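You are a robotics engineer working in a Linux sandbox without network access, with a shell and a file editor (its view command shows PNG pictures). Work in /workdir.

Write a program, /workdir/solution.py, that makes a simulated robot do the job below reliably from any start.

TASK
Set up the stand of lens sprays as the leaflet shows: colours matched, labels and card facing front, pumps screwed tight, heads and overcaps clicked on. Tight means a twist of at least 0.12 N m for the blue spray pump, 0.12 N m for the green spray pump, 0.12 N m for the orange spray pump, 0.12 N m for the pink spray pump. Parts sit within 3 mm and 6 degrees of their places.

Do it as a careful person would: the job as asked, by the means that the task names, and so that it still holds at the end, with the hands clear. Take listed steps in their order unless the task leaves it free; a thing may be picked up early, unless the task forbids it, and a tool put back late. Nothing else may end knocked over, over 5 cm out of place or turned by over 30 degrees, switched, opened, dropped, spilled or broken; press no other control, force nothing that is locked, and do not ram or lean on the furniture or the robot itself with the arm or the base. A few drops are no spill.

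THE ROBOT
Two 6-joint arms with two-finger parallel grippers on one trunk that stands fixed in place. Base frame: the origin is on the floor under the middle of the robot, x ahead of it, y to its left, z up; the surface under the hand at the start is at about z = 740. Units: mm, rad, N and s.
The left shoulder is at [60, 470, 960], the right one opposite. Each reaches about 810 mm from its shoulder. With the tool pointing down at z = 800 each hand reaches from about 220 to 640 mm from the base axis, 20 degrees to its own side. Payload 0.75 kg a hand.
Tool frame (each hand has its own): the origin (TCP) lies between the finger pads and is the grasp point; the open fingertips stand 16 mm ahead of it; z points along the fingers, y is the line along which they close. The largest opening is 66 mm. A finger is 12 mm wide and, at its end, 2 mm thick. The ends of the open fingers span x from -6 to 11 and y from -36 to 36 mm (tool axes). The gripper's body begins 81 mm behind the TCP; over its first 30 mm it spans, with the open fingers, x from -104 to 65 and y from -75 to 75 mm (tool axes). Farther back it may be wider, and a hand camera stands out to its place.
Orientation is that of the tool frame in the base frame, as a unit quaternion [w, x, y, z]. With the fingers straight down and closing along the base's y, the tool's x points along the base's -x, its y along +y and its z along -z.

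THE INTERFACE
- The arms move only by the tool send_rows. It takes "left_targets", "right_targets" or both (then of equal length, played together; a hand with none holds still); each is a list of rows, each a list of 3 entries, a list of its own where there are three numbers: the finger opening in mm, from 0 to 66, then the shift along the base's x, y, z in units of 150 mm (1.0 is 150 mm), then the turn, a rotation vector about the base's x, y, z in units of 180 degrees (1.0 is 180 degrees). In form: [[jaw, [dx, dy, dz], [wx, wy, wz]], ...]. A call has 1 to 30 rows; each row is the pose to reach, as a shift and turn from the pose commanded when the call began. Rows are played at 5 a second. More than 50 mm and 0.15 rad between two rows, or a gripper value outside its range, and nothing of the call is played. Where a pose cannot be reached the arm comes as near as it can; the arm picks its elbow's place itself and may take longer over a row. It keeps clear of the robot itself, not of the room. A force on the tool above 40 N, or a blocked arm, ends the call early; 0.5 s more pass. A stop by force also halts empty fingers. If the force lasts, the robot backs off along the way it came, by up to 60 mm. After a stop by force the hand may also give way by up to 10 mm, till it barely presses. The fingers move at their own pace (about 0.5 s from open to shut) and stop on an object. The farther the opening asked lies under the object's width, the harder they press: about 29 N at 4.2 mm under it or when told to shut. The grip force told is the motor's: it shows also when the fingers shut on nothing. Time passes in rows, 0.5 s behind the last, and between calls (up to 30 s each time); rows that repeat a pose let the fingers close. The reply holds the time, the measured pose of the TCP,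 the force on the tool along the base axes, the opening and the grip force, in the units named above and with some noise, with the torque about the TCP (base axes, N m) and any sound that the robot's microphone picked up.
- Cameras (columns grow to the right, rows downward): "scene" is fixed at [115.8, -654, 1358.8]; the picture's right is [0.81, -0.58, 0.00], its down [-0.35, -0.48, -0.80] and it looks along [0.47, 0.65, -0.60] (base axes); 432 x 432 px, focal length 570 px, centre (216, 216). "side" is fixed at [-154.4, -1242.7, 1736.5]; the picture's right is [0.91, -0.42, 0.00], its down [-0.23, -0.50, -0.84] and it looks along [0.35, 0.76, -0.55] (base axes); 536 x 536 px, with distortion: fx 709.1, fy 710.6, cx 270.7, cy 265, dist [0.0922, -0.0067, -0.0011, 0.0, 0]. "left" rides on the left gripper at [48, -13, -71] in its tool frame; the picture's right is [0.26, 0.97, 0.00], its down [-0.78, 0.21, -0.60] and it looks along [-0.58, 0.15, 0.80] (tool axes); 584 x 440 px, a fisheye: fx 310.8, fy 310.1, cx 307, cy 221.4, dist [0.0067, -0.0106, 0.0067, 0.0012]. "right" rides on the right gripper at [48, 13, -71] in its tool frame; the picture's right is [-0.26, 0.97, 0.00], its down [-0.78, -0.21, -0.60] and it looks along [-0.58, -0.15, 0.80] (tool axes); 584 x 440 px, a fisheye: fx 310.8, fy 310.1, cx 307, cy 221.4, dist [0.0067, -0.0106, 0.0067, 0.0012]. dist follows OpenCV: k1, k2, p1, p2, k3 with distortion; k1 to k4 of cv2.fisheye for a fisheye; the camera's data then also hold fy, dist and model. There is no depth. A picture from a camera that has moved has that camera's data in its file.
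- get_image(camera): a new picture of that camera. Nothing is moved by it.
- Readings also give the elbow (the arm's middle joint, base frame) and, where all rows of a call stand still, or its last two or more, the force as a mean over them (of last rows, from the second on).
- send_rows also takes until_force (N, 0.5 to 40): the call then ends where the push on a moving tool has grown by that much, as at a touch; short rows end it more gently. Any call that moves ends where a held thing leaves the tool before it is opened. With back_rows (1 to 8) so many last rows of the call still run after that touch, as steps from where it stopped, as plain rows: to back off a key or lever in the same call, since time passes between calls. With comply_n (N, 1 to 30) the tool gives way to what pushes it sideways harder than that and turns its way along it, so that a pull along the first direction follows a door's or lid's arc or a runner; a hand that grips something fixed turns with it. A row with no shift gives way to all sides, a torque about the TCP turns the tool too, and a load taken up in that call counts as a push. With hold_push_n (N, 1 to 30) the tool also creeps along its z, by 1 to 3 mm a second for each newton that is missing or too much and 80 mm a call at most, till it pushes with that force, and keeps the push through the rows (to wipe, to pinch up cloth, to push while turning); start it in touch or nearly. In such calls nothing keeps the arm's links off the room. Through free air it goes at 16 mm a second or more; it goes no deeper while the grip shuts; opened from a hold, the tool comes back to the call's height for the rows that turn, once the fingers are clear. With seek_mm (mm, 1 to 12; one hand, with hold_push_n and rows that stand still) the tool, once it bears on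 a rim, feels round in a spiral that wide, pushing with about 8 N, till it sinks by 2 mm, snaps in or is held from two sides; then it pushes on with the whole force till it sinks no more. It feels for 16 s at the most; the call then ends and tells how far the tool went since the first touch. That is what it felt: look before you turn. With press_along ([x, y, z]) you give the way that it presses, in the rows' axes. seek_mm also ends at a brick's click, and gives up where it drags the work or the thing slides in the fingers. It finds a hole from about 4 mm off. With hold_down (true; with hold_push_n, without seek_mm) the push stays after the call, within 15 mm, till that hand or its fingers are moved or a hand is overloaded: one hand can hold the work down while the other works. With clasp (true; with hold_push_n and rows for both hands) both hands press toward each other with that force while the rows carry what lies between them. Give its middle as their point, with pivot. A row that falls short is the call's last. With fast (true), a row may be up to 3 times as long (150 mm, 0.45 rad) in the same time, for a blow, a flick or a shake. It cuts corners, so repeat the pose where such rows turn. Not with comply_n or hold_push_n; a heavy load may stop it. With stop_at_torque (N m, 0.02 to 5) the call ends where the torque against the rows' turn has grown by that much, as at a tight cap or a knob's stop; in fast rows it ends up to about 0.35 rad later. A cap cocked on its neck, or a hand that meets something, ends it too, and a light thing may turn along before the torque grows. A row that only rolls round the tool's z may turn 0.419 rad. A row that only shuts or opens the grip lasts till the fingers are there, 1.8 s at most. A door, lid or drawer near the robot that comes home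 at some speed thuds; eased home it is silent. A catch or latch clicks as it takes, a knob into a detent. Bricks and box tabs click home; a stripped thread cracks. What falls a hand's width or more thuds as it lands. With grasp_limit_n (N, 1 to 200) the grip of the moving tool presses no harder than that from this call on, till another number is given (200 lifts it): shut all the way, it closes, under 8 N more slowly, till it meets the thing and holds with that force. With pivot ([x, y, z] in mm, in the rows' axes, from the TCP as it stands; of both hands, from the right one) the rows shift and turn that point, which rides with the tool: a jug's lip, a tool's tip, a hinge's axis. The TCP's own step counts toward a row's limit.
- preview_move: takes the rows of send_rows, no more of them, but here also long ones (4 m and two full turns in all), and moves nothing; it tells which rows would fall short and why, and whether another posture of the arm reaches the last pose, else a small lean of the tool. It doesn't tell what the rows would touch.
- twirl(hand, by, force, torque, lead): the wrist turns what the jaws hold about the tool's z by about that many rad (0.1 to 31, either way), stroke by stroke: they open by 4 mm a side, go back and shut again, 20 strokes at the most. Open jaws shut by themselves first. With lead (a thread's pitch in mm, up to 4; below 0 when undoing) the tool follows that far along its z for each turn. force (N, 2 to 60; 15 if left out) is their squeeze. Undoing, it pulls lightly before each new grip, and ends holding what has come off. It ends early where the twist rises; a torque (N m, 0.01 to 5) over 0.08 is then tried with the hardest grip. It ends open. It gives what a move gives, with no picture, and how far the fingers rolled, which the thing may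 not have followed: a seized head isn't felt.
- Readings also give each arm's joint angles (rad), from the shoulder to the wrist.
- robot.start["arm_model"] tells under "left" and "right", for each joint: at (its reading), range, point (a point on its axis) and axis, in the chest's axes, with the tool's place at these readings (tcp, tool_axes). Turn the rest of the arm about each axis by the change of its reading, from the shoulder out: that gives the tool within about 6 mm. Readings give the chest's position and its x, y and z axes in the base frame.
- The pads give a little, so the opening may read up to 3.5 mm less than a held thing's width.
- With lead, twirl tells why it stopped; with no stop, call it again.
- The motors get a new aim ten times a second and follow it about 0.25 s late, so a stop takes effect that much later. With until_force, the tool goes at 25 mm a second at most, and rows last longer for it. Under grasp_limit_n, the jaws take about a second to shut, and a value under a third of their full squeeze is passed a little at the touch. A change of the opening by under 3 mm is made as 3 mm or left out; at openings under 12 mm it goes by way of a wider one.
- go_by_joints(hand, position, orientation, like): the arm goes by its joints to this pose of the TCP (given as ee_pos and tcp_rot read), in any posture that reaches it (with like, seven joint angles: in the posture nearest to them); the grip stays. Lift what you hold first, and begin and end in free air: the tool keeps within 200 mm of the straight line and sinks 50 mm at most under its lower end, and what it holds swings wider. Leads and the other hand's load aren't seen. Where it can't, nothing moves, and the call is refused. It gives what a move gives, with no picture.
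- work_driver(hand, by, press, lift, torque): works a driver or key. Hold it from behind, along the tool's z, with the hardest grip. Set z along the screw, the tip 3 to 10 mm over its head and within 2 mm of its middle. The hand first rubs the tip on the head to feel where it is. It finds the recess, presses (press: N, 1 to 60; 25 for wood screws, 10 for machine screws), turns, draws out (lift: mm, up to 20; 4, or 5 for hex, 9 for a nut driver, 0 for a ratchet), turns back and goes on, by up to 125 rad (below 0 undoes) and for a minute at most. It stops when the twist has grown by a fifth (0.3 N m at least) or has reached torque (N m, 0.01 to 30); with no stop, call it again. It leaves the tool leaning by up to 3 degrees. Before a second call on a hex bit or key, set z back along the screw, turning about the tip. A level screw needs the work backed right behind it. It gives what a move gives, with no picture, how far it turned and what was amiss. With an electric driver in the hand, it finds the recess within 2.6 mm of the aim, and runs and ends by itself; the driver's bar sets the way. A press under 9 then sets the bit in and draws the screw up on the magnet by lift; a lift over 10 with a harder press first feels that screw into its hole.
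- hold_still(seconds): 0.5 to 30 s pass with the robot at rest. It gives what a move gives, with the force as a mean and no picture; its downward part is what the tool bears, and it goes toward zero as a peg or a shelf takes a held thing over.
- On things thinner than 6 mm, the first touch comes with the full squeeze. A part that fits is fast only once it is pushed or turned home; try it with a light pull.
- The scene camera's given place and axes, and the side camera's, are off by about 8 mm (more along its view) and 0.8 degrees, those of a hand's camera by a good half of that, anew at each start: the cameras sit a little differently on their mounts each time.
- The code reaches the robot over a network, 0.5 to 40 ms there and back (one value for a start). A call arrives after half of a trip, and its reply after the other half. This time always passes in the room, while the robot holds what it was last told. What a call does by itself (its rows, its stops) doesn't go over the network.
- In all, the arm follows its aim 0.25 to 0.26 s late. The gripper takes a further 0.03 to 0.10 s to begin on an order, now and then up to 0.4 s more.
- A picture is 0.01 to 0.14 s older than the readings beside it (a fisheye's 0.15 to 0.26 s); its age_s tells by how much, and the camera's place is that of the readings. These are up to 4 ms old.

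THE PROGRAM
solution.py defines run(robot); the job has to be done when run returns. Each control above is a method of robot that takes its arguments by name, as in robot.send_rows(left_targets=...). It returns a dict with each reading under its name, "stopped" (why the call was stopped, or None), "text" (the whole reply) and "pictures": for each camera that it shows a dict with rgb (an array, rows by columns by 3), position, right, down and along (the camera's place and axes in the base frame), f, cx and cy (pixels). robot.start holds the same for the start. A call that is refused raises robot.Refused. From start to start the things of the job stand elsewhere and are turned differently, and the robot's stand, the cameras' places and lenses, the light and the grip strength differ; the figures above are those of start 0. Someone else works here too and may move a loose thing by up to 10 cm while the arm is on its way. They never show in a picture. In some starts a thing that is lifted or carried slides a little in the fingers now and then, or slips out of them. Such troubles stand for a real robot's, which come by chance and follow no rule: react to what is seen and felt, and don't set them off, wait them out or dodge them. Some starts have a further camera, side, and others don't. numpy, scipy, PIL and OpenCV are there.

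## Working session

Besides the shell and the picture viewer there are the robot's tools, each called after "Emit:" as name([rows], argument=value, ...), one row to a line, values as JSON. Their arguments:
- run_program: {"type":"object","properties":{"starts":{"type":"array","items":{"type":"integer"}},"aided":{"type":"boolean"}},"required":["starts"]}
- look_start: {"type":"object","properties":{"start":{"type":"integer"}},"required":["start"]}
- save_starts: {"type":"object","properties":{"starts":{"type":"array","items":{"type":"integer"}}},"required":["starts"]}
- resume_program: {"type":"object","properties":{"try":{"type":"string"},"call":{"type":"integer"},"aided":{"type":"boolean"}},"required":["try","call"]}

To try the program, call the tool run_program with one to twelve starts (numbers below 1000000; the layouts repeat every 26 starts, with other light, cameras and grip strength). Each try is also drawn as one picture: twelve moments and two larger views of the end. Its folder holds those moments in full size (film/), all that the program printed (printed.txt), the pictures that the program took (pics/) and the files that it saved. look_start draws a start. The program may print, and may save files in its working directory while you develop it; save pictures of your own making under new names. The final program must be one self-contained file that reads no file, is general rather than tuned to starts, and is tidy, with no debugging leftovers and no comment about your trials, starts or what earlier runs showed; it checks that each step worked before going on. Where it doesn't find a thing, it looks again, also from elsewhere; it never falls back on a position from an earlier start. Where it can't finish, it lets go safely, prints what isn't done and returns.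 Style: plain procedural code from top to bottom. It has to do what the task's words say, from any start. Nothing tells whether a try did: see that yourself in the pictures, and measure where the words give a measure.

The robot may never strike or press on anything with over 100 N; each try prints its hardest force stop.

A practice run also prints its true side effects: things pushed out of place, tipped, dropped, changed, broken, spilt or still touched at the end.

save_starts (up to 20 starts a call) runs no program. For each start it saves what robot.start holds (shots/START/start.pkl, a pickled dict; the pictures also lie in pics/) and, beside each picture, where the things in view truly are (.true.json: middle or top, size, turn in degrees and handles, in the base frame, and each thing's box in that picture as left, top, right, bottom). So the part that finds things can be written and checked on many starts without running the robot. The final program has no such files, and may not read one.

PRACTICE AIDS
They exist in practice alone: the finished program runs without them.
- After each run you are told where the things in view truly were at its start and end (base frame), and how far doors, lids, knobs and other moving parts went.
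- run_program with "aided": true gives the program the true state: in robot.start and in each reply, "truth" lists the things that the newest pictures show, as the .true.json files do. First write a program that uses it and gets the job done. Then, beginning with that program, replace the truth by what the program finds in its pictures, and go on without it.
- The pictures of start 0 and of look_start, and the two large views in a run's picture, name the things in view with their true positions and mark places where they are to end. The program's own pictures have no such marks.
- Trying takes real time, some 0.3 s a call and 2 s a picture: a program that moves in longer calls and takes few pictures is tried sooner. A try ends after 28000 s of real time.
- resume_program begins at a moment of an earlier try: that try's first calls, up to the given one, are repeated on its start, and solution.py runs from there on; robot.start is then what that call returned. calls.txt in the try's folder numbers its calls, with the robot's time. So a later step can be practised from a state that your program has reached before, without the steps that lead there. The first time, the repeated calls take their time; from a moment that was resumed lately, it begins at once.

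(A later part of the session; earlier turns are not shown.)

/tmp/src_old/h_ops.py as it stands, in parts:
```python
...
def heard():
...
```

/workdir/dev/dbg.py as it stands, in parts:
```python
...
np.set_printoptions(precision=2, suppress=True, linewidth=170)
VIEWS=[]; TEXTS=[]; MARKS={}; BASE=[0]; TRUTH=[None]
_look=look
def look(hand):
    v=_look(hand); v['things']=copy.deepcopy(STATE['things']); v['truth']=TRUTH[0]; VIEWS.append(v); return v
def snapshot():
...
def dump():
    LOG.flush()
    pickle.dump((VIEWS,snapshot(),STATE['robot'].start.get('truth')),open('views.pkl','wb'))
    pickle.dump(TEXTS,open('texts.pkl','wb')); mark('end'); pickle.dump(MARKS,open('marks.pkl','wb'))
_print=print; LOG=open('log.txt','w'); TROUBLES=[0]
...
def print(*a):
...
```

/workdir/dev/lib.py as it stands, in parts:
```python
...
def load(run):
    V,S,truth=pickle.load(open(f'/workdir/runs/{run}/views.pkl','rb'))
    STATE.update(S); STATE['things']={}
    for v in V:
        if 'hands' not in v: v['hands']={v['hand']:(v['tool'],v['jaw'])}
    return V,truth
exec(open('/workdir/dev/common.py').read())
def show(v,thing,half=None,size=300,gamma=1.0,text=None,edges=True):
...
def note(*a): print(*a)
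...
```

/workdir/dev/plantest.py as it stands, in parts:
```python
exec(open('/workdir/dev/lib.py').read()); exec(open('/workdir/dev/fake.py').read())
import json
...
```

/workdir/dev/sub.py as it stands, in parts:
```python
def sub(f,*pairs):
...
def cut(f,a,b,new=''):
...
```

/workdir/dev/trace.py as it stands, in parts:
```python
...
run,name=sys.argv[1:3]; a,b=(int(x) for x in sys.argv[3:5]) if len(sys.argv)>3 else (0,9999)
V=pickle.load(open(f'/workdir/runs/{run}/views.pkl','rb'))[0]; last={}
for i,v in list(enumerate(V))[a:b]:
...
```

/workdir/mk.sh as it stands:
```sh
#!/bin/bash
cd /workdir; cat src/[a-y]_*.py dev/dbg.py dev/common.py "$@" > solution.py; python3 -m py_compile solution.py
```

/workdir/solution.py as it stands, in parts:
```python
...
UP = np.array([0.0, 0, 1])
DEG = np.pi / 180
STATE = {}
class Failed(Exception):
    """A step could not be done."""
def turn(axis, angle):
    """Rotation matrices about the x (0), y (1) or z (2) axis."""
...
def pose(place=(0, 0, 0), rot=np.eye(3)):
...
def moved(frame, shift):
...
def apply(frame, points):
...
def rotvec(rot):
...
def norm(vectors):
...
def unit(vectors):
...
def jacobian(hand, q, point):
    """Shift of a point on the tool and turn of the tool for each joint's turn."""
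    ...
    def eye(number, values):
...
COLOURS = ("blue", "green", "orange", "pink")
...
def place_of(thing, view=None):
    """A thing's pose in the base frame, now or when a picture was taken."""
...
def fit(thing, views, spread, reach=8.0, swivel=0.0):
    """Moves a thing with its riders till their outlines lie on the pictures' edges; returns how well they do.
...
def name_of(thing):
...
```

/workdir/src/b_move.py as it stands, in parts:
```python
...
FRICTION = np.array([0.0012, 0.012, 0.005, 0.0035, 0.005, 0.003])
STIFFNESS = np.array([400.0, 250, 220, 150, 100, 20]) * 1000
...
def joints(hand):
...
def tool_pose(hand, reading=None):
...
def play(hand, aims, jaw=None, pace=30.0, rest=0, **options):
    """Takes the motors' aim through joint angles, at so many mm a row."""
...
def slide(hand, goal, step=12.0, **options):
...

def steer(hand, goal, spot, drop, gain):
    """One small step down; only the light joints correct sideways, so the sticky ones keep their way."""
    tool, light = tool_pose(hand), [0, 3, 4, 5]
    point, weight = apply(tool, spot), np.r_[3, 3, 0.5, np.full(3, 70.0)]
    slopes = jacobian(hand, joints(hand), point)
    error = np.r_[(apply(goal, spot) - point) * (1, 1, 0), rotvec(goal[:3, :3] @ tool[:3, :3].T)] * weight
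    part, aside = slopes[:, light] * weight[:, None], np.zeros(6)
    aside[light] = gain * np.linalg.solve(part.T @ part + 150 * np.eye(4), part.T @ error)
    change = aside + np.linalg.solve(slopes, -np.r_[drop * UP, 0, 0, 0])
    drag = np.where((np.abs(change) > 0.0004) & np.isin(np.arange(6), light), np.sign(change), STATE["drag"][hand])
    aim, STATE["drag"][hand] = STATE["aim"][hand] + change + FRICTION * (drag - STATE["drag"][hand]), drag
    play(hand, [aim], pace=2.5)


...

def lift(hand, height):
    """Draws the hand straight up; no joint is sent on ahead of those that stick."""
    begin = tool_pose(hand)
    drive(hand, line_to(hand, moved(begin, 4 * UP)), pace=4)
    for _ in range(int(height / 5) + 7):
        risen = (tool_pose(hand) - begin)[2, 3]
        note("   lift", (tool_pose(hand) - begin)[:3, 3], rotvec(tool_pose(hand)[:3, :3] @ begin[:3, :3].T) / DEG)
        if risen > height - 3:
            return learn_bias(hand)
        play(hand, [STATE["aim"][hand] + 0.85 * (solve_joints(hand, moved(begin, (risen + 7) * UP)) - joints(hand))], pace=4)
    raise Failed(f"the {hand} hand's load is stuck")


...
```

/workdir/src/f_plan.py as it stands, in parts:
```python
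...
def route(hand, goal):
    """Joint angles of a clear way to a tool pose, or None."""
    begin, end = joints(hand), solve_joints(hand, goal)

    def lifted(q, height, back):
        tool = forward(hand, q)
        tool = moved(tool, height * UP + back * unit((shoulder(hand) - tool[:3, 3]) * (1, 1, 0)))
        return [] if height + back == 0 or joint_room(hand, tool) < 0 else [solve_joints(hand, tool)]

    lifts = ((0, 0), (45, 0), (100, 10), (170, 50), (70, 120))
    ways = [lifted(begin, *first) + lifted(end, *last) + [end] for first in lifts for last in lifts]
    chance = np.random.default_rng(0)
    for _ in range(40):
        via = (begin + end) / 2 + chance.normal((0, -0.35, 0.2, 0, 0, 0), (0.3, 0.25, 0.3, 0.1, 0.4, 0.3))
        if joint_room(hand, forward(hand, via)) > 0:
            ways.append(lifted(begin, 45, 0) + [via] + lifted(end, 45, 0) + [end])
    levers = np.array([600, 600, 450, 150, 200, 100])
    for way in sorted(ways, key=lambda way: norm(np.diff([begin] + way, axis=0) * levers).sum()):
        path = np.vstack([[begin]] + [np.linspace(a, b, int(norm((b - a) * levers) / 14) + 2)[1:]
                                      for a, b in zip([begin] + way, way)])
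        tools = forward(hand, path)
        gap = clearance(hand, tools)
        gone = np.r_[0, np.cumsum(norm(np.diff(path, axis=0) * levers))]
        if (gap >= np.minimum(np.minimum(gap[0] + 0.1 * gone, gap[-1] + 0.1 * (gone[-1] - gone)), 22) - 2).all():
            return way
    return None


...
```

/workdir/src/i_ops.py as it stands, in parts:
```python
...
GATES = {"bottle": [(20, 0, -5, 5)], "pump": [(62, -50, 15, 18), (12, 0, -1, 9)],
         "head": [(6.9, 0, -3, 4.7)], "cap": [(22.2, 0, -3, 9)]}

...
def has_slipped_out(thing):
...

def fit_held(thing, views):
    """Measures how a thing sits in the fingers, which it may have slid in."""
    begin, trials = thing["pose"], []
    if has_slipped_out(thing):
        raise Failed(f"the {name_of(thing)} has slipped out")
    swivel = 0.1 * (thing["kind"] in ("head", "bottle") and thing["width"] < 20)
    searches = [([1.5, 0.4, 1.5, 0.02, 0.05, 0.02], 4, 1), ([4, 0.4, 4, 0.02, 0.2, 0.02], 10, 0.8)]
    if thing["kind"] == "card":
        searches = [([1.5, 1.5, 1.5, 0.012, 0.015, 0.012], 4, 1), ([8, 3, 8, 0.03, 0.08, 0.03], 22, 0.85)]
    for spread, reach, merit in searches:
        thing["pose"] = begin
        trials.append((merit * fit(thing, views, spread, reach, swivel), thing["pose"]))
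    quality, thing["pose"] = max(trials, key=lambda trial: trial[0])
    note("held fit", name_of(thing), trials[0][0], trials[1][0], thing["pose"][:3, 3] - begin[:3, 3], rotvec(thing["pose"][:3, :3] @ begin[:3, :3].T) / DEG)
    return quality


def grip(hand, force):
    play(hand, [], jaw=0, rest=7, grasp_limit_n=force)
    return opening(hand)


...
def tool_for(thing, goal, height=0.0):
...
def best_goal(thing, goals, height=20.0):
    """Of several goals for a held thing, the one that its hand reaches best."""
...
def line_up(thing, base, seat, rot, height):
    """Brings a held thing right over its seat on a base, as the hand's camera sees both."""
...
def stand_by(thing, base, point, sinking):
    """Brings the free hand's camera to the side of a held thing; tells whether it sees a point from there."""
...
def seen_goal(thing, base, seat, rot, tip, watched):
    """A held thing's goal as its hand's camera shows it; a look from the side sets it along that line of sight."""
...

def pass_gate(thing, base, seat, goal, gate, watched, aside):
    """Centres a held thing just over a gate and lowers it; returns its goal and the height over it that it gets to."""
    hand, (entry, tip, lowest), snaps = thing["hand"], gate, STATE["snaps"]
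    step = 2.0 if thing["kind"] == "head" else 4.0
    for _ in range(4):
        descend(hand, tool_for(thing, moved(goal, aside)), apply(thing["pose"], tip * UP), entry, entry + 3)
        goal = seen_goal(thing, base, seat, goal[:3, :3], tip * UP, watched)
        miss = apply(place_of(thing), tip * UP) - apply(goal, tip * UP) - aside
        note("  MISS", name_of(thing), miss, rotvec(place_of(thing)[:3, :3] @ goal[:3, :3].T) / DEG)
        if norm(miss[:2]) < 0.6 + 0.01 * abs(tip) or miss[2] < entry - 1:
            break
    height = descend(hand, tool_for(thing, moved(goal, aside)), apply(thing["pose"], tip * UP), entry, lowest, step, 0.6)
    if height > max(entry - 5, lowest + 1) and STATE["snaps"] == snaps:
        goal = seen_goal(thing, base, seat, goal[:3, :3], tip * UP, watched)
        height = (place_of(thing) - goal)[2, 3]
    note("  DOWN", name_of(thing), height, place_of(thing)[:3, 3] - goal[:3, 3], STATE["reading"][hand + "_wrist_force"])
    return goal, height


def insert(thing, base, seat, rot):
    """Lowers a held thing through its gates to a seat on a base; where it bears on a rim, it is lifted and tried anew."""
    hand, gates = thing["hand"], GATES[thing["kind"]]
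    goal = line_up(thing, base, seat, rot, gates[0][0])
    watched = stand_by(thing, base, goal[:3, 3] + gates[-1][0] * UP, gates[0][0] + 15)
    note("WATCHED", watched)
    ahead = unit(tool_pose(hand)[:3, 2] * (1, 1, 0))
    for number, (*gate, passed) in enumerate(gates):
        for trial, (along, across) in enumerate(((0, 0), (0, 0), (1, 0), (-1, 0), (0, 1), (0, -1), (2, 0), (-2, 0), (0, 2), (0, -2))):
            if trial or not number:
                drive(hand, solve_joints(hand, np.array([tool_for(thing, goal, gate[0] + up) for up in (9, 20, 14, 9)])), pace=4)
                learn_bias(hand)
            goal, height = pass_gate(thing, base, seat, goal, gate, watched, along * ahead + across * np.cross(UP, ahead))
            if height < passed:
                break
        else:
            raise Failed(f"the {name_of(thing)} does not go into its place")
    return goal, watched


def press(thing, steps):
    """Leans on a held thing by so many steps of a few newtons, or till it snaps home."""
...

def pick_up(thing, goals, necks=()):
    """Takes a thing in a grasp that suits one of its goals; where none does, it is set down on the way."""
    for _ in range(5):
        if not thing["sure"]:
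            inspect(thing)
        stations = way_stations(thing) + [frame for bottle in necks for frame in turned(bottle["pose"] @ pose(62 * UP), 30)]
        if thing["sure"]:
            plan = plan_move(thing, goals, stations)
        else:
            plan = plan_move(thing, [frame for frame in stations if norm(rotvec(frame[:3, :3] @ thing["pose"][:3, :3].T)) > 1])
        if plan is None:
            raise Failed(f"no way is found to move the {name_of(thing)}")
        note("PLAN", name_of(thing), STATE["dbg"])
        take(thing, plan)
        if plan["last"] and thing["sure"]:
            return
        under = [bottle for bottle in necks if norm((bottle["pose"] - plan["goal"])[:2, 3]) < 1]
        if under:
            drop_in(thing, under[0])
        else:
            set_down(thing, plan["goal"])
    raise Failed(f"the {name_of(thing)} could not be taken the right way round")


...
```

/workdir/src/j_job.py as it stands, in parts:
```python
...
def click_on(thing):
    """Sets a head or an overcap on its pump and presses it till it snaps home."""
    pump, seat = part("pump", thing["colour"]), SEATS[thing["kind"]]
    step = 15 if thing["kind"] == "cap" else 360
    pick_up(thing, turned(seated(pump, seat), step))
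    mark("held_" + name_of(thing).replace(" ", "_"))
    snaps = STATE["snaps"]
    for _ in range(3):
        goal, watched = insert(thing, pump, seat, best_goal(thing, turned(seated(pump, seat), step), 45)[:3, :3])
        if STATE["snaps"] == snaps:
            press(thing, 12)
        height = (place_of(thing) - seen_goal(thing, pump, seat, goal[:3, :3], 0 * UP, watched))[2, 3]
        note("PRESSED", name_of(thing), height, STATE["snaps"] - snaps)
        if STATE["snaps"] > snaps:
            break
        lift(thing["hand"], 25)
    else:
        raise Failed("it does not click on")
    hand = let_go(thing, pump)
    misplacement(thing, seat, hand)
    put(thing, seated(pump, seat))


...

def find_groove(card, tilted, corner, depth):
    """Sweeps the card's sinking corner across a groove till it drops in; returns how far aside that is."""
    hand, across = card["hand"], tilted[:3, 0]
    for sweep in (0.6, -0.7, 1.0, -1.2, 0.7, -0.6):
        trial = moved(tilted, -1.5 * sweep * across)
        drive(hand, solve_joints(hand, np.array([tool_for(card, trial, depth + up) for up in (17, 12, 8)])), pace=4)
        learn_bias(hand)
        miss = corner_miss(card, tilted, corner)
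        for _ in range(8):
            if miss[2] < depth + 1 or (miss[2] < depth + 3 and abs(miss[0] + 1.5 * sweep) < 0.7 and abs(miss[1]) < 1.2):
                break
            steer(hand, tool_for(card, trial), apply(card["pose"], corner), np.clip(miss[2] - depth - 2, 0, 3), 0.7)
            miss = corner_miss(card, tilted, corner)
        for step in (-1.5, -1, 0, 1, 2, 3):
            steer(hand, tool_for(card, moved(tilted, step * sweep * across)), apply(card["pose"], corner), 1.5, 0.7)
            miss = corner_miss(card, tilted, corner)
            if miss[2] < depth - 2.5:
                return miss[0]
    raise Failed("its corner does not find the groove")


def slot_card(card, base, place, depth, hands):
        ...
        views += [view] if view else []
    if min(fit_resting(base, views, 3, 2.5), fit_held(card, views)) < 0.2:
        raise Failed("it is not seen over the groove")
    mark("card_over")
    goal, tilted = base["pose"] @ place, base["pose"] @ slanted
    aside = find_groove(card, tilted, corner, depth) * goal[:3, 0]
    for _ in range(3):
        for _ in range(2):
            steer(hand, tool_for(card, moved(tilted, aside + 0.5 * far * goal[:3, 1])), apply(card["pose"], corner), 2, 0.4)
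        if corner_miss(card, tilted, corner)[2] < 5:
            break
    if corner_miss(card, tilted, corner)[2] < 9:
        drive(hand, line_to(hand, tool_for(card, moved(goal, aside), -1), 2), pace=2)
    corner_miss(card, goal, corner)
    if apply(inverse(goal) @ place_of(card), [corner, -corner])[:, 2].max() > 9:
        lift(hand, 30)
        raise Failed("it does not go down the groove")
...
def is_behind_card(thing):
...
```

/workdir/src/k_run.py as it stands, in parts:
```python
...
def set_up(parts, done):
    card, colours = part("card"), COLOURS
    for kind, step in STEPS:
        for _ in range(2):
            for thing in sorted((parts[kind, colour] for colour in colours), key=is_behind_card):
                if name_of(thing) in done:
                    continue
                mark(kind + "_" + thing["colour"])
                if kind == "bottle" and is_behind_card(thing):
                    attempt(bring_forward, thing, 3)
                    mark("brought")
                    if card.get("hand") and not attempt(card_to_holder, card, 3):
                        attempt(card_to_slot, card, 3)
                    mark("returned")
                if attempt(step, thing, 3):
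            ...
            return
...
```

```bash
cd /workdir/src; cat > /tmp/e.py <<'E'
exec(open('/workdir/dev/sub.py').read())
cut('b_move.py','def steer(','def lift(','''def miss_at(hand, goal, spot, height=None):
    """How far a spot of the tool, and the tool's turn, are off a goal once the shoulder has swung it to a height."""
    tool = tool_pose(hand)
    miss = np.r_[apply(tool, spot) - apply(goal, spot), rotvec(tool[:3, :3] @ goal[:3, :3].T)]
    swing = jacobian(hand, joints(hand), apply(tool, spot))[:, 1]
    return miss if height is None else miss + swing * (height - miss[2]) / swing[2]


def steer(hand, spot, miss, drop, follow):
    """One small step: the shoulder drops, the other joints follow by their own measure, the light ones undo a miss."""
    slopes, light = jacobian(hand, joints(hand), apply(tool_pose(hand), spot)), [0, 3, 4, 5]
    weight, change = np.r_[3, 3, 0.5, np.full(3, 70.0)], np.zeros(6)
    part = slopes[:, light] * weight[:, None]
    change[light] = -np.linalg.solve(part.T @ part + 150 * np.eye(4), part.T @ (miss * weight * (1, 1, 0, 1, 1, 1)))
    change += np.linalg.solve(slopes, -np.r_[UP, 0, 0, 0]) * (follow, drop, follow, follow, follow, follow)
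    drag = np.where(np.abs(change) > (0.0003, 0.0003, np.inf, 0.0008, 0.0008, 0.003), np.sign(change), STATE["drag"][hand])
    aim = STATE["aim"][hand] + change + 0.7 * FRICTION * (drag - STATE["drag"][hand])
    STEERS.append([hand, change, STATE["drag"][hand], drag, aim - STATE["aim"][hand], joints(hand), tool_pose(hand)])
    STATE["drag"][hand] = drag
    play(hand, [aim], pace=4)
    STEERS[-1] += [joints(hand), tool_pose(hand)]


def descend(hand, goal, spot, entry=0.0, lowest=0.0, step=4.0, within=0.45):
    """Lowers a spot of the tool along the plumb line through its goal, steering it to the entry.

    It bears on something when it lags more than the sticky shoulder usually makes it.
    Returns the height over the goal at which it ends.
    """
    lag, usual, waited, snaps, hover = 0.0, None, 0, STATE["snaps"], max(entry + 2, lowest)
    level = height = miss_at(hand, goal, spot)[2]
    trace = []
    for _ in range(60):
        near, guided = entry - 1.5 < height < entry + 5, height < entry - 0.5
        miss = miss_at(hand, goal, spot, entry if near else level)
        astray = not guided and norm(miss[:2]) > within
        wait = astray and height < hover + 1.5 and waited < 7
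        bears = lag - (4.0 if usual is None else usual) > (4.5 if height < entry + 2 else 15)
        if bears or STATE["snaps"] > snaps or (height < lowest + 0.8 and not wait):
            break
        drop = 0 if wait else min(step, height - (hover if height > hover + 1.5 else lowest))
        follow, level = (0, entry) if near else (level - height + drop / 2, height - drop / 2)
        steer(hand, spot, 0.8 * miss * astray, drop, follow)
        sunk = height - miss_at(hand, goal, spot)[2]
        if drop and sunk > max(0.4 * drop, 0.9):
            usual = max(lag, lag + drop - sunk, -np.inf if usual is None else usual)
        lag, waited, height = lag + (drop - sunk) * (drop > 0), waited + wait, height - sunk
        trace.append("(%.1f)%.1f/%.1f" % (norm(miss[:2]), drop, sunk))
    note("    desc", " ".join(trace), miss[:2], round(height, 1), "STOP" * bool(bears))
    return height


''')
sub('j_job.py','steer(hand, tool_for(card, trial), apply(card["pose"], corner), np.clip(miss[2] - depth - 2, 0, 3), 0.7)','steer_corner(card, trial, corner, np.clip(miss[2] - depth - 2, 0, 3), 0.7)',
'steer(hand, tool_for(card, moved(tilted, step * sweep * across)), apply(card["pose"], corner), 1.5, 0.7)','steer_corner(card, moved(tilted, step * sweep * across), corner, 1.5, 0.7)',
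'steer(hand, tool_for(card, moved(tilted, aside + 0.5 * far * goal[:3, 1])), apply(card["pose"], corner), 2, 0.4)','steer_corner(card, moved(tilted, aside + 0.5 * far * goal[:3, 1]), corner, 2, 0.4)',
'def find_groove(','''def steer_corner(card, goal, corner, drop, gain):
    spot = apply(card["pose"], corner)
    steer(card["hand"], spot, gain * miss_at(card["hand"], tool_for(card, goal), spot), drop, drop)


def find_groove(''',
'''        if STATE["snaps"] == snaps:
            press(thing, 12)
        height = (place_of(thing) - seen_goal(thing, pump, seat, goal[:3, :3], 0 * UP, watched))[2, 3]
        note("PRESSED", name_of(thing), height, STATE["snaps"] - snaps)
        if STATE["snaps"] > snaps:
            break
        lift(thing["hand"], 25)
''','''        for limit in (14, 22, 35):
            press(thing, limit, snaps)
            miss = (place_of(thing) - seen_goal(thing, pump, seat, goal[:3, :3], 0 * UP, watched))[:3, 3]
            note("PRESSED", name_of(thing), miss, STATE["snaps"] - snaps)
            if STATE["snaps"] > snaps or norm(miss[:2]) > 2.5:
                break
        if STATE["snaps"] > snaps:
            break
        lift(thing["hand"], 10)
''')
cut('i_ops.py','def fit_held(','def grip(','''def fit_held(thing, views):
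    """Measures how a thing sits in the fingers, which it may have slid or rolled in."""
    if has_slipped_out(thing):
        raise Failed(f"the {name_of(thing)} has slipped out")
    swivel = 0.07 * (thing["kind"] in ("head", "bottle") and thing["width"] < 20)
    near, far = ([1.5, 0.4, 1.5, 0.02, 0.05, 0.02], 4), ([4, 0.4, 4, 0.02, 0.2, 0.02], 10)
    if thing["kind"] == "card":
        near, far = ([1.5, 1.5, 1.5, 0.012, 0.015, 0.012], 4), ([8, 3, 8, 0.03, 0.08, 0.03], 22)
    begin, trials = thing["pose"], []
    for search, roll in [(near, 0), (far, 0)] + [(near, roll) for roll in (0.25, -0.25, 0.5, -0.5, 0.8, -0.8) if swivel]:
        thing["pose"] = begin @ pose(rot=turn(2, roll))
        trials.append((fit(thing, views, *search, swivel) * (0.82 if trials else 1), thing["pose"]))
        if trials[-1][0] > 0.56:
            break
    quality, thing["pose"] = max(trials, key=lambda trial: trial[0])
    note("held fit", name_of(thing), np.array([trial[0] for trial in trials]), thing["pose"][:3, 3] - begin[:3, 3], rotvec(thing["pose"][:3, :3] @ begin[:3, :3].T) / DEG)
    return quality


''')
cut('i_ops.py','def pass_gate(','def pick_up(','''def pass_gate(thing, base, seat, goal, gate, watched, aside):
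    """Centres a held thing just over a gate and lowers it; returns its goal and whether it got through."""
    hand, (entry, tip, lowest, passed), snaps = thing["hand"], gate, STATE["snaps"]
    for _ in range(5):
        descend(hand, tool_for(thing, moved(goal, aside)), apply(thing["pose"], tip * UP), entry, entry + 3.5)
        goal = seen_goal(thing, base, seat, goal[:3, :3], tip * UP, watched)
        miss = miss_at(hand, tool_for(thing, moved(goal, aside)), apply(thing["pose"], tip * UP), entry)
        note("  MISS", name_of(thing), miss[:2], (place_of(thing) - goal)[2, 3], miss[3:] / DEG)
        if norm(miss[3:]) > 3.5 * DEG or norm(miss[:2]) > 5:
            lift(hand, 9)
            slide(hand, tool_for(thing, best_goal(thing, [goal], entry), entry + 12), pace=8)
        elif norm(miss[:2]) < 1 or (place_of(thing) - goal)[2, 3] < entry - 1:
            break
    height = descend(hand, tool_for(thing, moved(goal, aside)), apply(thing["pose"], tip * UP), entry, lowest, min(entry / 3, 4))
    if height > lowest + 1 or thing["kind"] == "head":
        goal = seen_goal(thing, base, seat, goal[:3, :3], tip * UP, watched)
    miss = (place_of(thing) - goal)[:3, 3]
    note("  DOWN", name_of(thing), miss, STATE["reading"][hand + "_wrist_force"])
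    return goal, STATE["snaps"] > snaps or (miss[2] < passed and norm(miss[:2]) < 1.3 + entry / 8)


def insert(thing, base, seat, rot):
    """Lowers a held thing through its gates to a seat on a base; where it bears on a rim, it is lifted and tried anew."""
    hand, gates = thing["hand"], GATES[thing["kind"]]
    goal = line_up(thing, base, seat, rot, gates[0][0])
    watched = stand_by(thing, base, goal[:3, 3] + gates[-1][0] * UP, gates[0][0] + 15)
    note("WATCHED", watched)
    goal = seen_goal(thing, base, seat, goal[:3, :3], gates[0][1] * UP, watched)
    ahead = unit(tool_pose(hand)[:3, 2] * (1, 1, 0))
    for gate in gates:
        for along, across in ((0, 0), (0, 0), (1, 0), (-1, 0), (0, 1), (0, -1), (2, 0), (-2, 0), (0, 2), (0, -2)):
            goal, through = pass_gate(thing, base, seat, goal, gate, watched, along * ahead + across * np.cross(UP, ahead))
            if through:
                break
            lift(hand, max(gate[0] + 8 - (place_of(thing) - goal)[2, 3], 6))
        else:
            raise Failed(f"the {name_of(thing)} does not go into its place")
    return goal, watched


def press(thing, limit, snaps):
    """Leans on a held thing by steps of a few newtons, up to a force or till a new snap is heard."""
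    hand, begin = thing["hand"], place_of(thing)[:3, 3]
    for _ in range(10):
        force = norm(np.array(STATE["reading"][hand + "_wrist_force"]) * (0.5, 0.5, 1))
        if STATE["snaps"] > snaps or force > limit - 1 or norm(place_of(thing)[:3, 3] - begin) > 9:
            break
        push = jacobian(hand, joints(hand), begin)[:3].T @ (-(3.5 if force < 27 else 1.8) * UP) / STIFFNESS
        play(hand, [STATE["aim"][hand] + push], pace=3, rest=2)
        note("   press", place_of(thing)[:3, 3] - begin, STATE["reading"][hand + "_mean force"])


''')
sub('i_ops.py','"head": [(6.9, 0, -3, 4.7)]','"head": [(6.9, 0, -2, 5.6)]')
sub('f_plan.py','''    for way in sorted(ways, key=lambda way: norm(np.diff([begin] + way, axis=0) * levers).sum()):''','''    ways = sorted(ways, key=lambda way: norm(np.diff([begin] + way, axis=0) * levers).sum())
    for way, growth in [(way, 0.1) for way in ways] + [(way, 0.02) for way in ways[:3] if norm((end - begin) * levers) < 250]:''',
'gap[0] + 0.1 * gone, gap[-1] + 0.1 * (gone[-1] - gone)','gap[0] + growth * gone, gap[-1] + growth * (gone[-1] - gone)')
sub('k_run.py','card, colours = part("card"), COLOURS','card, colours = part("card"), ONLY(parts)')
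sub('/workdir/dev/dbg.py',"VIEWS=[];","STEERS=[]; VIEWS=[];",
"v['truth']=TRUTH[0]; VIEWS.append(v); return v","v['truth']=TRUTH[0]; VIEWS.append(dict(v,rgb=None,call=BASE[0]+len(TEXTS),jpg=cv2.imencode('.jpg',v['rgb'],[cv2.IMWRITE_JPEG_QUALITY,93,cv2.IMWRITE_JPEG_SAMPLING_FACTOR,cv2.IMWRITE_JPEG_SAMPLING_FACTOR_444])[1])); v.pop('things'); v.pop('truth'); return v",
"    pickle.dump((VIEWS,snapshot(),STATE['robot'].start.get('truth')),open('views.pkl','wb'))\n","    for i in range(0,len(VIEWS),200): pickle.dump(VIEWS[i:i+200],open('v%04d.pkl'%i,'wb'))\n    pickle.dump((None,snapshot(),STATE['robot'].start.get('truth')),open('views.pkl','wb')); pickle.dump(STEERS,open('steers.pkl','wb'))\n")
sub('/workdir/dev/lib.py',"    STATE.update(S); STATE['things']={}\n","""    STATE.update(S); STATE['things']={}
    if V is None:
        V=sum([pickle.load(open(f,'rb')) for f in sorted(glob.glob(f'/workdir/runs/{run}/v0*.pkl'))],[])
        for v in V: v['rgb']=cv2.imdecode(v['jpg'],1)
""")
sub('/workdir/dev/trace.py',"V=pickle.load(open(f'/workdir/runs/{run}/views.pkl','rb'))[0]","import glob; V=sum([pickle.load(open(f,'rb')) for f in sorted(glob.glob(f'/workdir/runs/{run}/v0*.pkl'))],[])")
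E
python3 /tmp/e.py; cd ..; cat > dev/stop.py <<'E'
STOP=None; MOST=4
def ONLY(parts):
    hid=[c for c in COLOURS if is_behind_card(parts['bottle',c])]
    return hid or [COLOURS[int(abs(STATE['robot'].start['left_ee_pos'][0])*10)%4]]
E
./mk.sh dev/stop.py dev/j.py; python3 -c "
import cv2; print(cv2.IMWRITE_JPEG_SAMPLING_FACTOR_444)"; python3 -m pyflakes solution.py; grep -n "come_down\|along_sight\|tries_round\|on_top\|pocket(" src/*.py
```

```text
1118481
python3.13: No module named pyflakes
```

```bash
cd /workdir && wc -l src/*.py dev/*.py && cat mk.sh dev/stop.py dev/j.py dev/dbg.py dev/common.py && cat src/a_arm.py
```

```text
   137 src/a_arm.py
   198 src/b_move.py
   175 src/c_cam.py
   127 src/d_shape.py
   151 src/e_see.py
   143 src/f_plan.py
   139 src/g_grasp.py
   289 src/h_find.py
   313 src/i_ops.py
   269 src/j_job.py
    48 src/k_run.py
    31 dev/common.py
    35 dev/dbg.py
    56 dev/dims.py
    38 dev/e1.py
    10 dev/e10.py
    17 dev/e11.py
     9 dev/e12.py
    27 dev/e2.py
    37 dev/e3.py
    28 dev/e4.py
    42 dev/e5.py
    23 dev/e6.py
    21 dev/e7.py
    15 dev/e8.py
    15 dev/e9.py
    18 dev/fake.py
    19 dev/findtest.py
    28 dev/fitf.py
    44 dev/fitk.py
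    43 dev/fitk2.py
     8 dev/j.py
    30 dev/k.py
    56 dev/lib.py
    19 dev/plantest.py
     7 dev/save.py
     1 dev/saved.py
    75 dev/sfm.py
     4 dev/stop.py
     7 dev/sub.py
    11 dev/trace.py
  2763 total
#!/bin/bash
cd /workdir; cat src/[a-y]_*.py dev/dbg.py dev/common.py "$@" > solution.py; python3 -m py_compile solution.py
STOP=None; MOST=4
def ONLY(parts):
    hid=[c for c in COLOURS if is_behind_card(parts['bottle',c])]
    return hid or [COLOURS[int(abs(STATE['robot'].start['left_ee_pos'][0])*10)%4]]

def run(robot):
  try:
    if 'SAVED' in globals():
        restore(robot); job(robot,STATE['parts'],STATE['done'])
    else: job(robot)
  except Enough: print("enough")
  finally: dump()
import pickle, time, copy, base64, zlib
np.set_printoptions(precision=2, suppress=True, linewidth=170)
STEERS=[]; VIEWS=[]; TEXTS=[]; MARKS={}; BASE=[0]; TRUTH=[None]
_look=look
def look(hand):
    v=_look(hand); v['things']=copy.deepcopy(STATE['things']); v['truth']=TRUTH[0]; VIEWS.append(dict(v,rgb=None,call=BASE[0]+len(TEXTS),jpg=cv2.imencode('.jpg',v['rgb'],[cv2.IMWRITE_JPEG_QUALITY,93,cv2.IMWRITE_JPEG_SAMPLING_FACTOR,cv2.IMWRITE_JPEG_SAMPLING_FACTOR_444])[1])); v.pop('things'); v.pop('truth'); return v
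def snapshot():
    s={k:v for k,v in STATE.items() if k not in('robot','dbg','views')}; s['lens']={h:dict(v,rgb=np.zeros((440,584,0))) for h,v in s.get('lens',{}).items()}; s['reading']={k:v for k,v in s['reading'].items() if k!='pictures'}
    return copy.deepcopy(s)
def mark(name):
    MARKS[name]=(BASE[0]+len(TEXTS),snapshot()); note('MARK',name,MARKS[name][0])
def dump():
    LOG.flush()
    for i in range(0,len(VIEWS),200): pickle.dump(VIEWS[i:i+200],open('v%04d.pkl'%i,'wb'))
    pickle.dump((None,snapshot(),STATE['robot'].start.get('truth')),open('views.pkl','wb')); pickle.dump(STEERS,open('steers.pkl','wb'))
    pickle.dump(TEXTS,open('texts.pkl','wb')); mark('end'); pickle.dump(MARKS,open('marks.pkl','wb'))
_print=print; LOG=open('log.txt','w'); TROUBLES=[0]
class Enough(Exception): pass
def print(*a):
    _print(*a); _print('>>>>',*a,file=LOG)
def note(*a):
    _print('%4d'%len(VIEWS),*[str(x).replace('np.float64','').replace('np.int64','') if not isinstance(x,float) else round(x,2) for x in a],file=LOG); LOG.flush()
    if a[0]=='TROUBLE':
        TROUBLES[0]+=1
        if TROUBLES[0]>=MOST: raise Enough()
_call=call
def call(name,**k):
    r=_call(name,**k); TEXTS.append((name,r['text'])); TRUTH[0]=r.get('truth')
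    extra=[l for l in r['text'].split('\n') if not l.startswith(('clock','left_','right_','chest','left joints','right joints'))]
    if extra and name!='get_image' and name!='go_by_joints': note('  SAID',' | '.join(extra)[:200])
    return r
def restore(robot):
    n,s=pickle.loads(zlib.decompress(base64.b64decode(SAVED))); STATE['snaps']=0; STATE.update(s); STATE['robot']=robot; BASE[0]=n
    if not STATE.get('lens'): STATE['lens']={h:look(h) for h in HANDS}
    return STATE['things']
KIND={'bottle':'bottle','pump':'pump','head':'head','overcap':'cap','card':'card'}
def from_truth(truth):
    th={}
    for t in truth:
        w=t['name'].split()
        if w[-1] not in KIND: continue
        kind=KIND[w[-1]]; col=w[0] if kind!='card' else None
        R=turn(2,(t['yaw']+90)*DEG)
        if t['tilt']>45: R=turn(2,t['yaw']*DEG)@turn(1,90*DEG)
        cz={'bottle':37,'pump':-10,'head':7,'cap':13.5,'card':85}[kind]
        th[kind,col]=dict(kind=kind,colour=col,pose=pose(np.array(t['centre'])-R@[0,0,cz],R))
    C=th['card',None]['pose'][:3,3]
    for k in FIXED: th[k,None]=dict(kind=k,colour=None,pose=pose(C+(-117,-160,-1)))
    return th
def aided_world(robot):
    take_over(robot)
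    views=survey()
    tr={}
    for r in [robot.start]+[call('get_image',camera='scene')]:
        for t in r['truth']: tr[t['name']]=t
    th=STATE['things']=from_truth(tr.values())
    for k,t in th.items():
        if k[0] in('fixtures','mat'): continue
        fit(t,views,[4,4,3,0,0.03*(k[0]=='card'),0.2*has_heading(t)])
    for k in('fixtures','mat'): th[k,None]['pose']=th['stand',None]['pose']
    return th
def truth(*names):
    r=call('get_image',camera='scene')
    for t in r['truth']:
        if any(n in t['name'] for n in names): note('TRUE',t['name'],t['centre'],t['yaw'],t['tilt'],t['foot_top_z'])
def seat(col): return STATE['things']['stand',None]['pose']@pose((-14,90-60*COLOURS.index(col),10))
"""Sets up the stand of lens sprays: bottles, pumps, heads, overcaps and header card."""
import cv2
import numpy as np
from scipy import sparse
from scipy.sparse.csgraph import connected_components
from scipy.spatial import ConvexHull
from scipy.spatial.transform import Rotation

# ---------------------------------------------------------------- frames and arm geometry
# A pose is a 4 x 4 matrix in the base frame; lengths are in mm, angles in rad.

HANDS = ("left", "right")
SIDE = {"left": -1.0, "right": 1.0}
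OTHER = {"left": "right", "right": "left"}
UPPER_ARM, FOREARM, TOOL_LENGTH, ELBOW_BEND = 305.85, 300.0, 199.7, 0.196
TOOL_AXES = np.array([[0.0, 0, 1], [0, 1, 0], [-1, 0, 0]])
JOINT_LOW = np.array([-1.2, -1.0, 0.44, -2.0, 0.25, -2.95])
JOINT_HIGH = np.array([2.6, 1.2, 2.75, 2.0, 2.1, 2.95])
UP = np.array([0.0, 0, 1])
DEG = np.pi / 180

STATE = {}


class Failed(Exception):
    """A step could not be done."""


def turn(axis, angle):
    """Rotation matrices about the x (0), y (1) or z (2) axis."""
    angle = np.asarray(angle, float)
    i, j = (axis + 1) % 3, (axis + 2) % 3
    rot = np.zeros(angle.shape + (3, 3))
    rot[..., axis, axis] = 1
    rot[..., i, i] = rot[..., j, j] = np.cos(angle)
    rot[..., j, i] = np.sin(angle)
    rot[..., i, j] = -np.sin(angle)
    return rot


def pose(place=(0, 0, 0), rot=np.eye(3)):
    place = np.asarray(place, float)
    frame = np.zeros(np.broadcast_shapes(place.shape[:-1], rot.shape[:-2]) + (4, 4))
    frame[..., :3, :3], frame[..., :3, 3], frame[..., 3, 3] = rot, place, 1
    return frame


def inverse(frame):
    return np.linalg.inv(frame)


def moved(frame, shift):
    return pose(frame[..., :3, 3] + shift, frame[..., :3, :3])


def apply(frame, points):
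    return np.asarray(points, float) @ frame[..., :3, :3].swapaxes(-1, -2) + (
        frame[..., None, :3, 3] if np.ndim(points) > 1 else frame[..., :3, 3])


def rotvec(rot):
    return Rotation.from_matrix(rot).as_rotvec()


def spin(vector):
    return Rotation.from_rotvec(vector).as_matrix()


def norm(vectors):
    return np.linalg.norm(vectors, axis=-1)


def unit(vectors):
    return vectors / (norm(vectors)[..., None] + 1e-12)


def wrap(angle):
    return (angle + np.pi) % (2 * np.pi) - np.pi


def aimed(heading, pitch, roll=0.0):
    """Tool axes with the fingers pointing along a heading and pitched down."""
    return turn(2, heading) @ turn(1, pitch) @ turn(0, roll) @ TOOL_AXES


def shoulder(hand):
    return np.array([60.0, -470 * SIDE[hand], 960])


def linkage(hand, q):
    """Tool pose, joint places and joint axes for one or many sets of six joint angles."""
    side, q = SIDE[hand], np.moveaxis(np.asarray(q, float), -1, 0)
    waist = turn(2, side * q[0])
    base = shoulder(hand) + 0 * waist[..., 2]
    elbow = base + (waist @ turn(1, q[1] + ELBOW_BEND))[..., 2] * UPPER_ARM
    fore = waist @ turn(1, q[1] + q[2] - np.pi / 2)
    wrist = elbow + fore[..., 0] * FOREARM
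    bent = fore @ turn(0, side * q[3]) @ turn(1, q[4])
    tool = pose(wrist + bent[..., 0] * TOOL_LENGTH, bent @ turn(0, side * q[5]) @ TOOL_AXES)
    places = np.stack([base, base, elbow, wrist, wrist, wrist], -2)
    axes = np.stack([side * waist[..., 2], waist[..., 1], waist[..., 1],
                     side * fore[..., 0], bent[..., 1], side * bent[..., 0]], -2)
    return tool, places, axes


def forward(hand, q):
    return linkage(hand, q)[0]


def jacobian(hand, q, point):
    """Shift of a point on the tool and turn of the tool for each joint's turn."""
    _, places, axes = linkage(hand, q)
    return np.vstack([np.cross(axes, point - places).T, axes.T])


def solve_joints(hand, tool):
    """Joint angles for one or many tool poses; a pose out of reach gives a straight elbow."""
    side, rot = SIDE[hand], tool[..., :3, :3]
    wrist = tool[..., :3, 3] - rot[..., 2] * TOOL_LENGTH - shoulder(hand)
    cosine = (norm(wrist) ** 2 - UPPER_ARM ** 2 - FOREARM ** 2) / (2 * UPPER_ARM * FOREARM)
    bend = np.arccos(np.clip(cosine, -1, 1))
    waist = np.arctan2(wrist[..., 1], wrist[..., 0])
    lean = np.arctan2(norm(wrist[..., :2]), wrist[..., 2]) - np.arctan2(
        FOREARM * np.sin(bend), UPPER_ARM + FOREARM * np.cos(bend))
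    rest = (turn(2, waist) @ turn(1, lean + bend - np.pi / 2)).swapaxes(-1, -2) @ rot @ TOOL_AXES.T
    return np.stack([side * waist, lean - ELBOW_BEND, bend + ELBOW_BEND,
                     side * np.arctan2(rest[..., 1, 0], -rest[..., 2, 0]),
                     np.arccos(np.clip(rest[..., 0, 0], -1, 1)),
                     side * np.arctan2(rest[..., 0, 1], rest[..., 0, 2])], -1)


def joint_room(hand, tool):
    """How far the joint nearest to its limit is from it (below 0: out of reach)."""
    q = solve_joints(hand, tool) - STATE["offset"][hand]
    return np.minimum(q - JOINT_LOW, JOINT_HIGH - q).min(-1)
```

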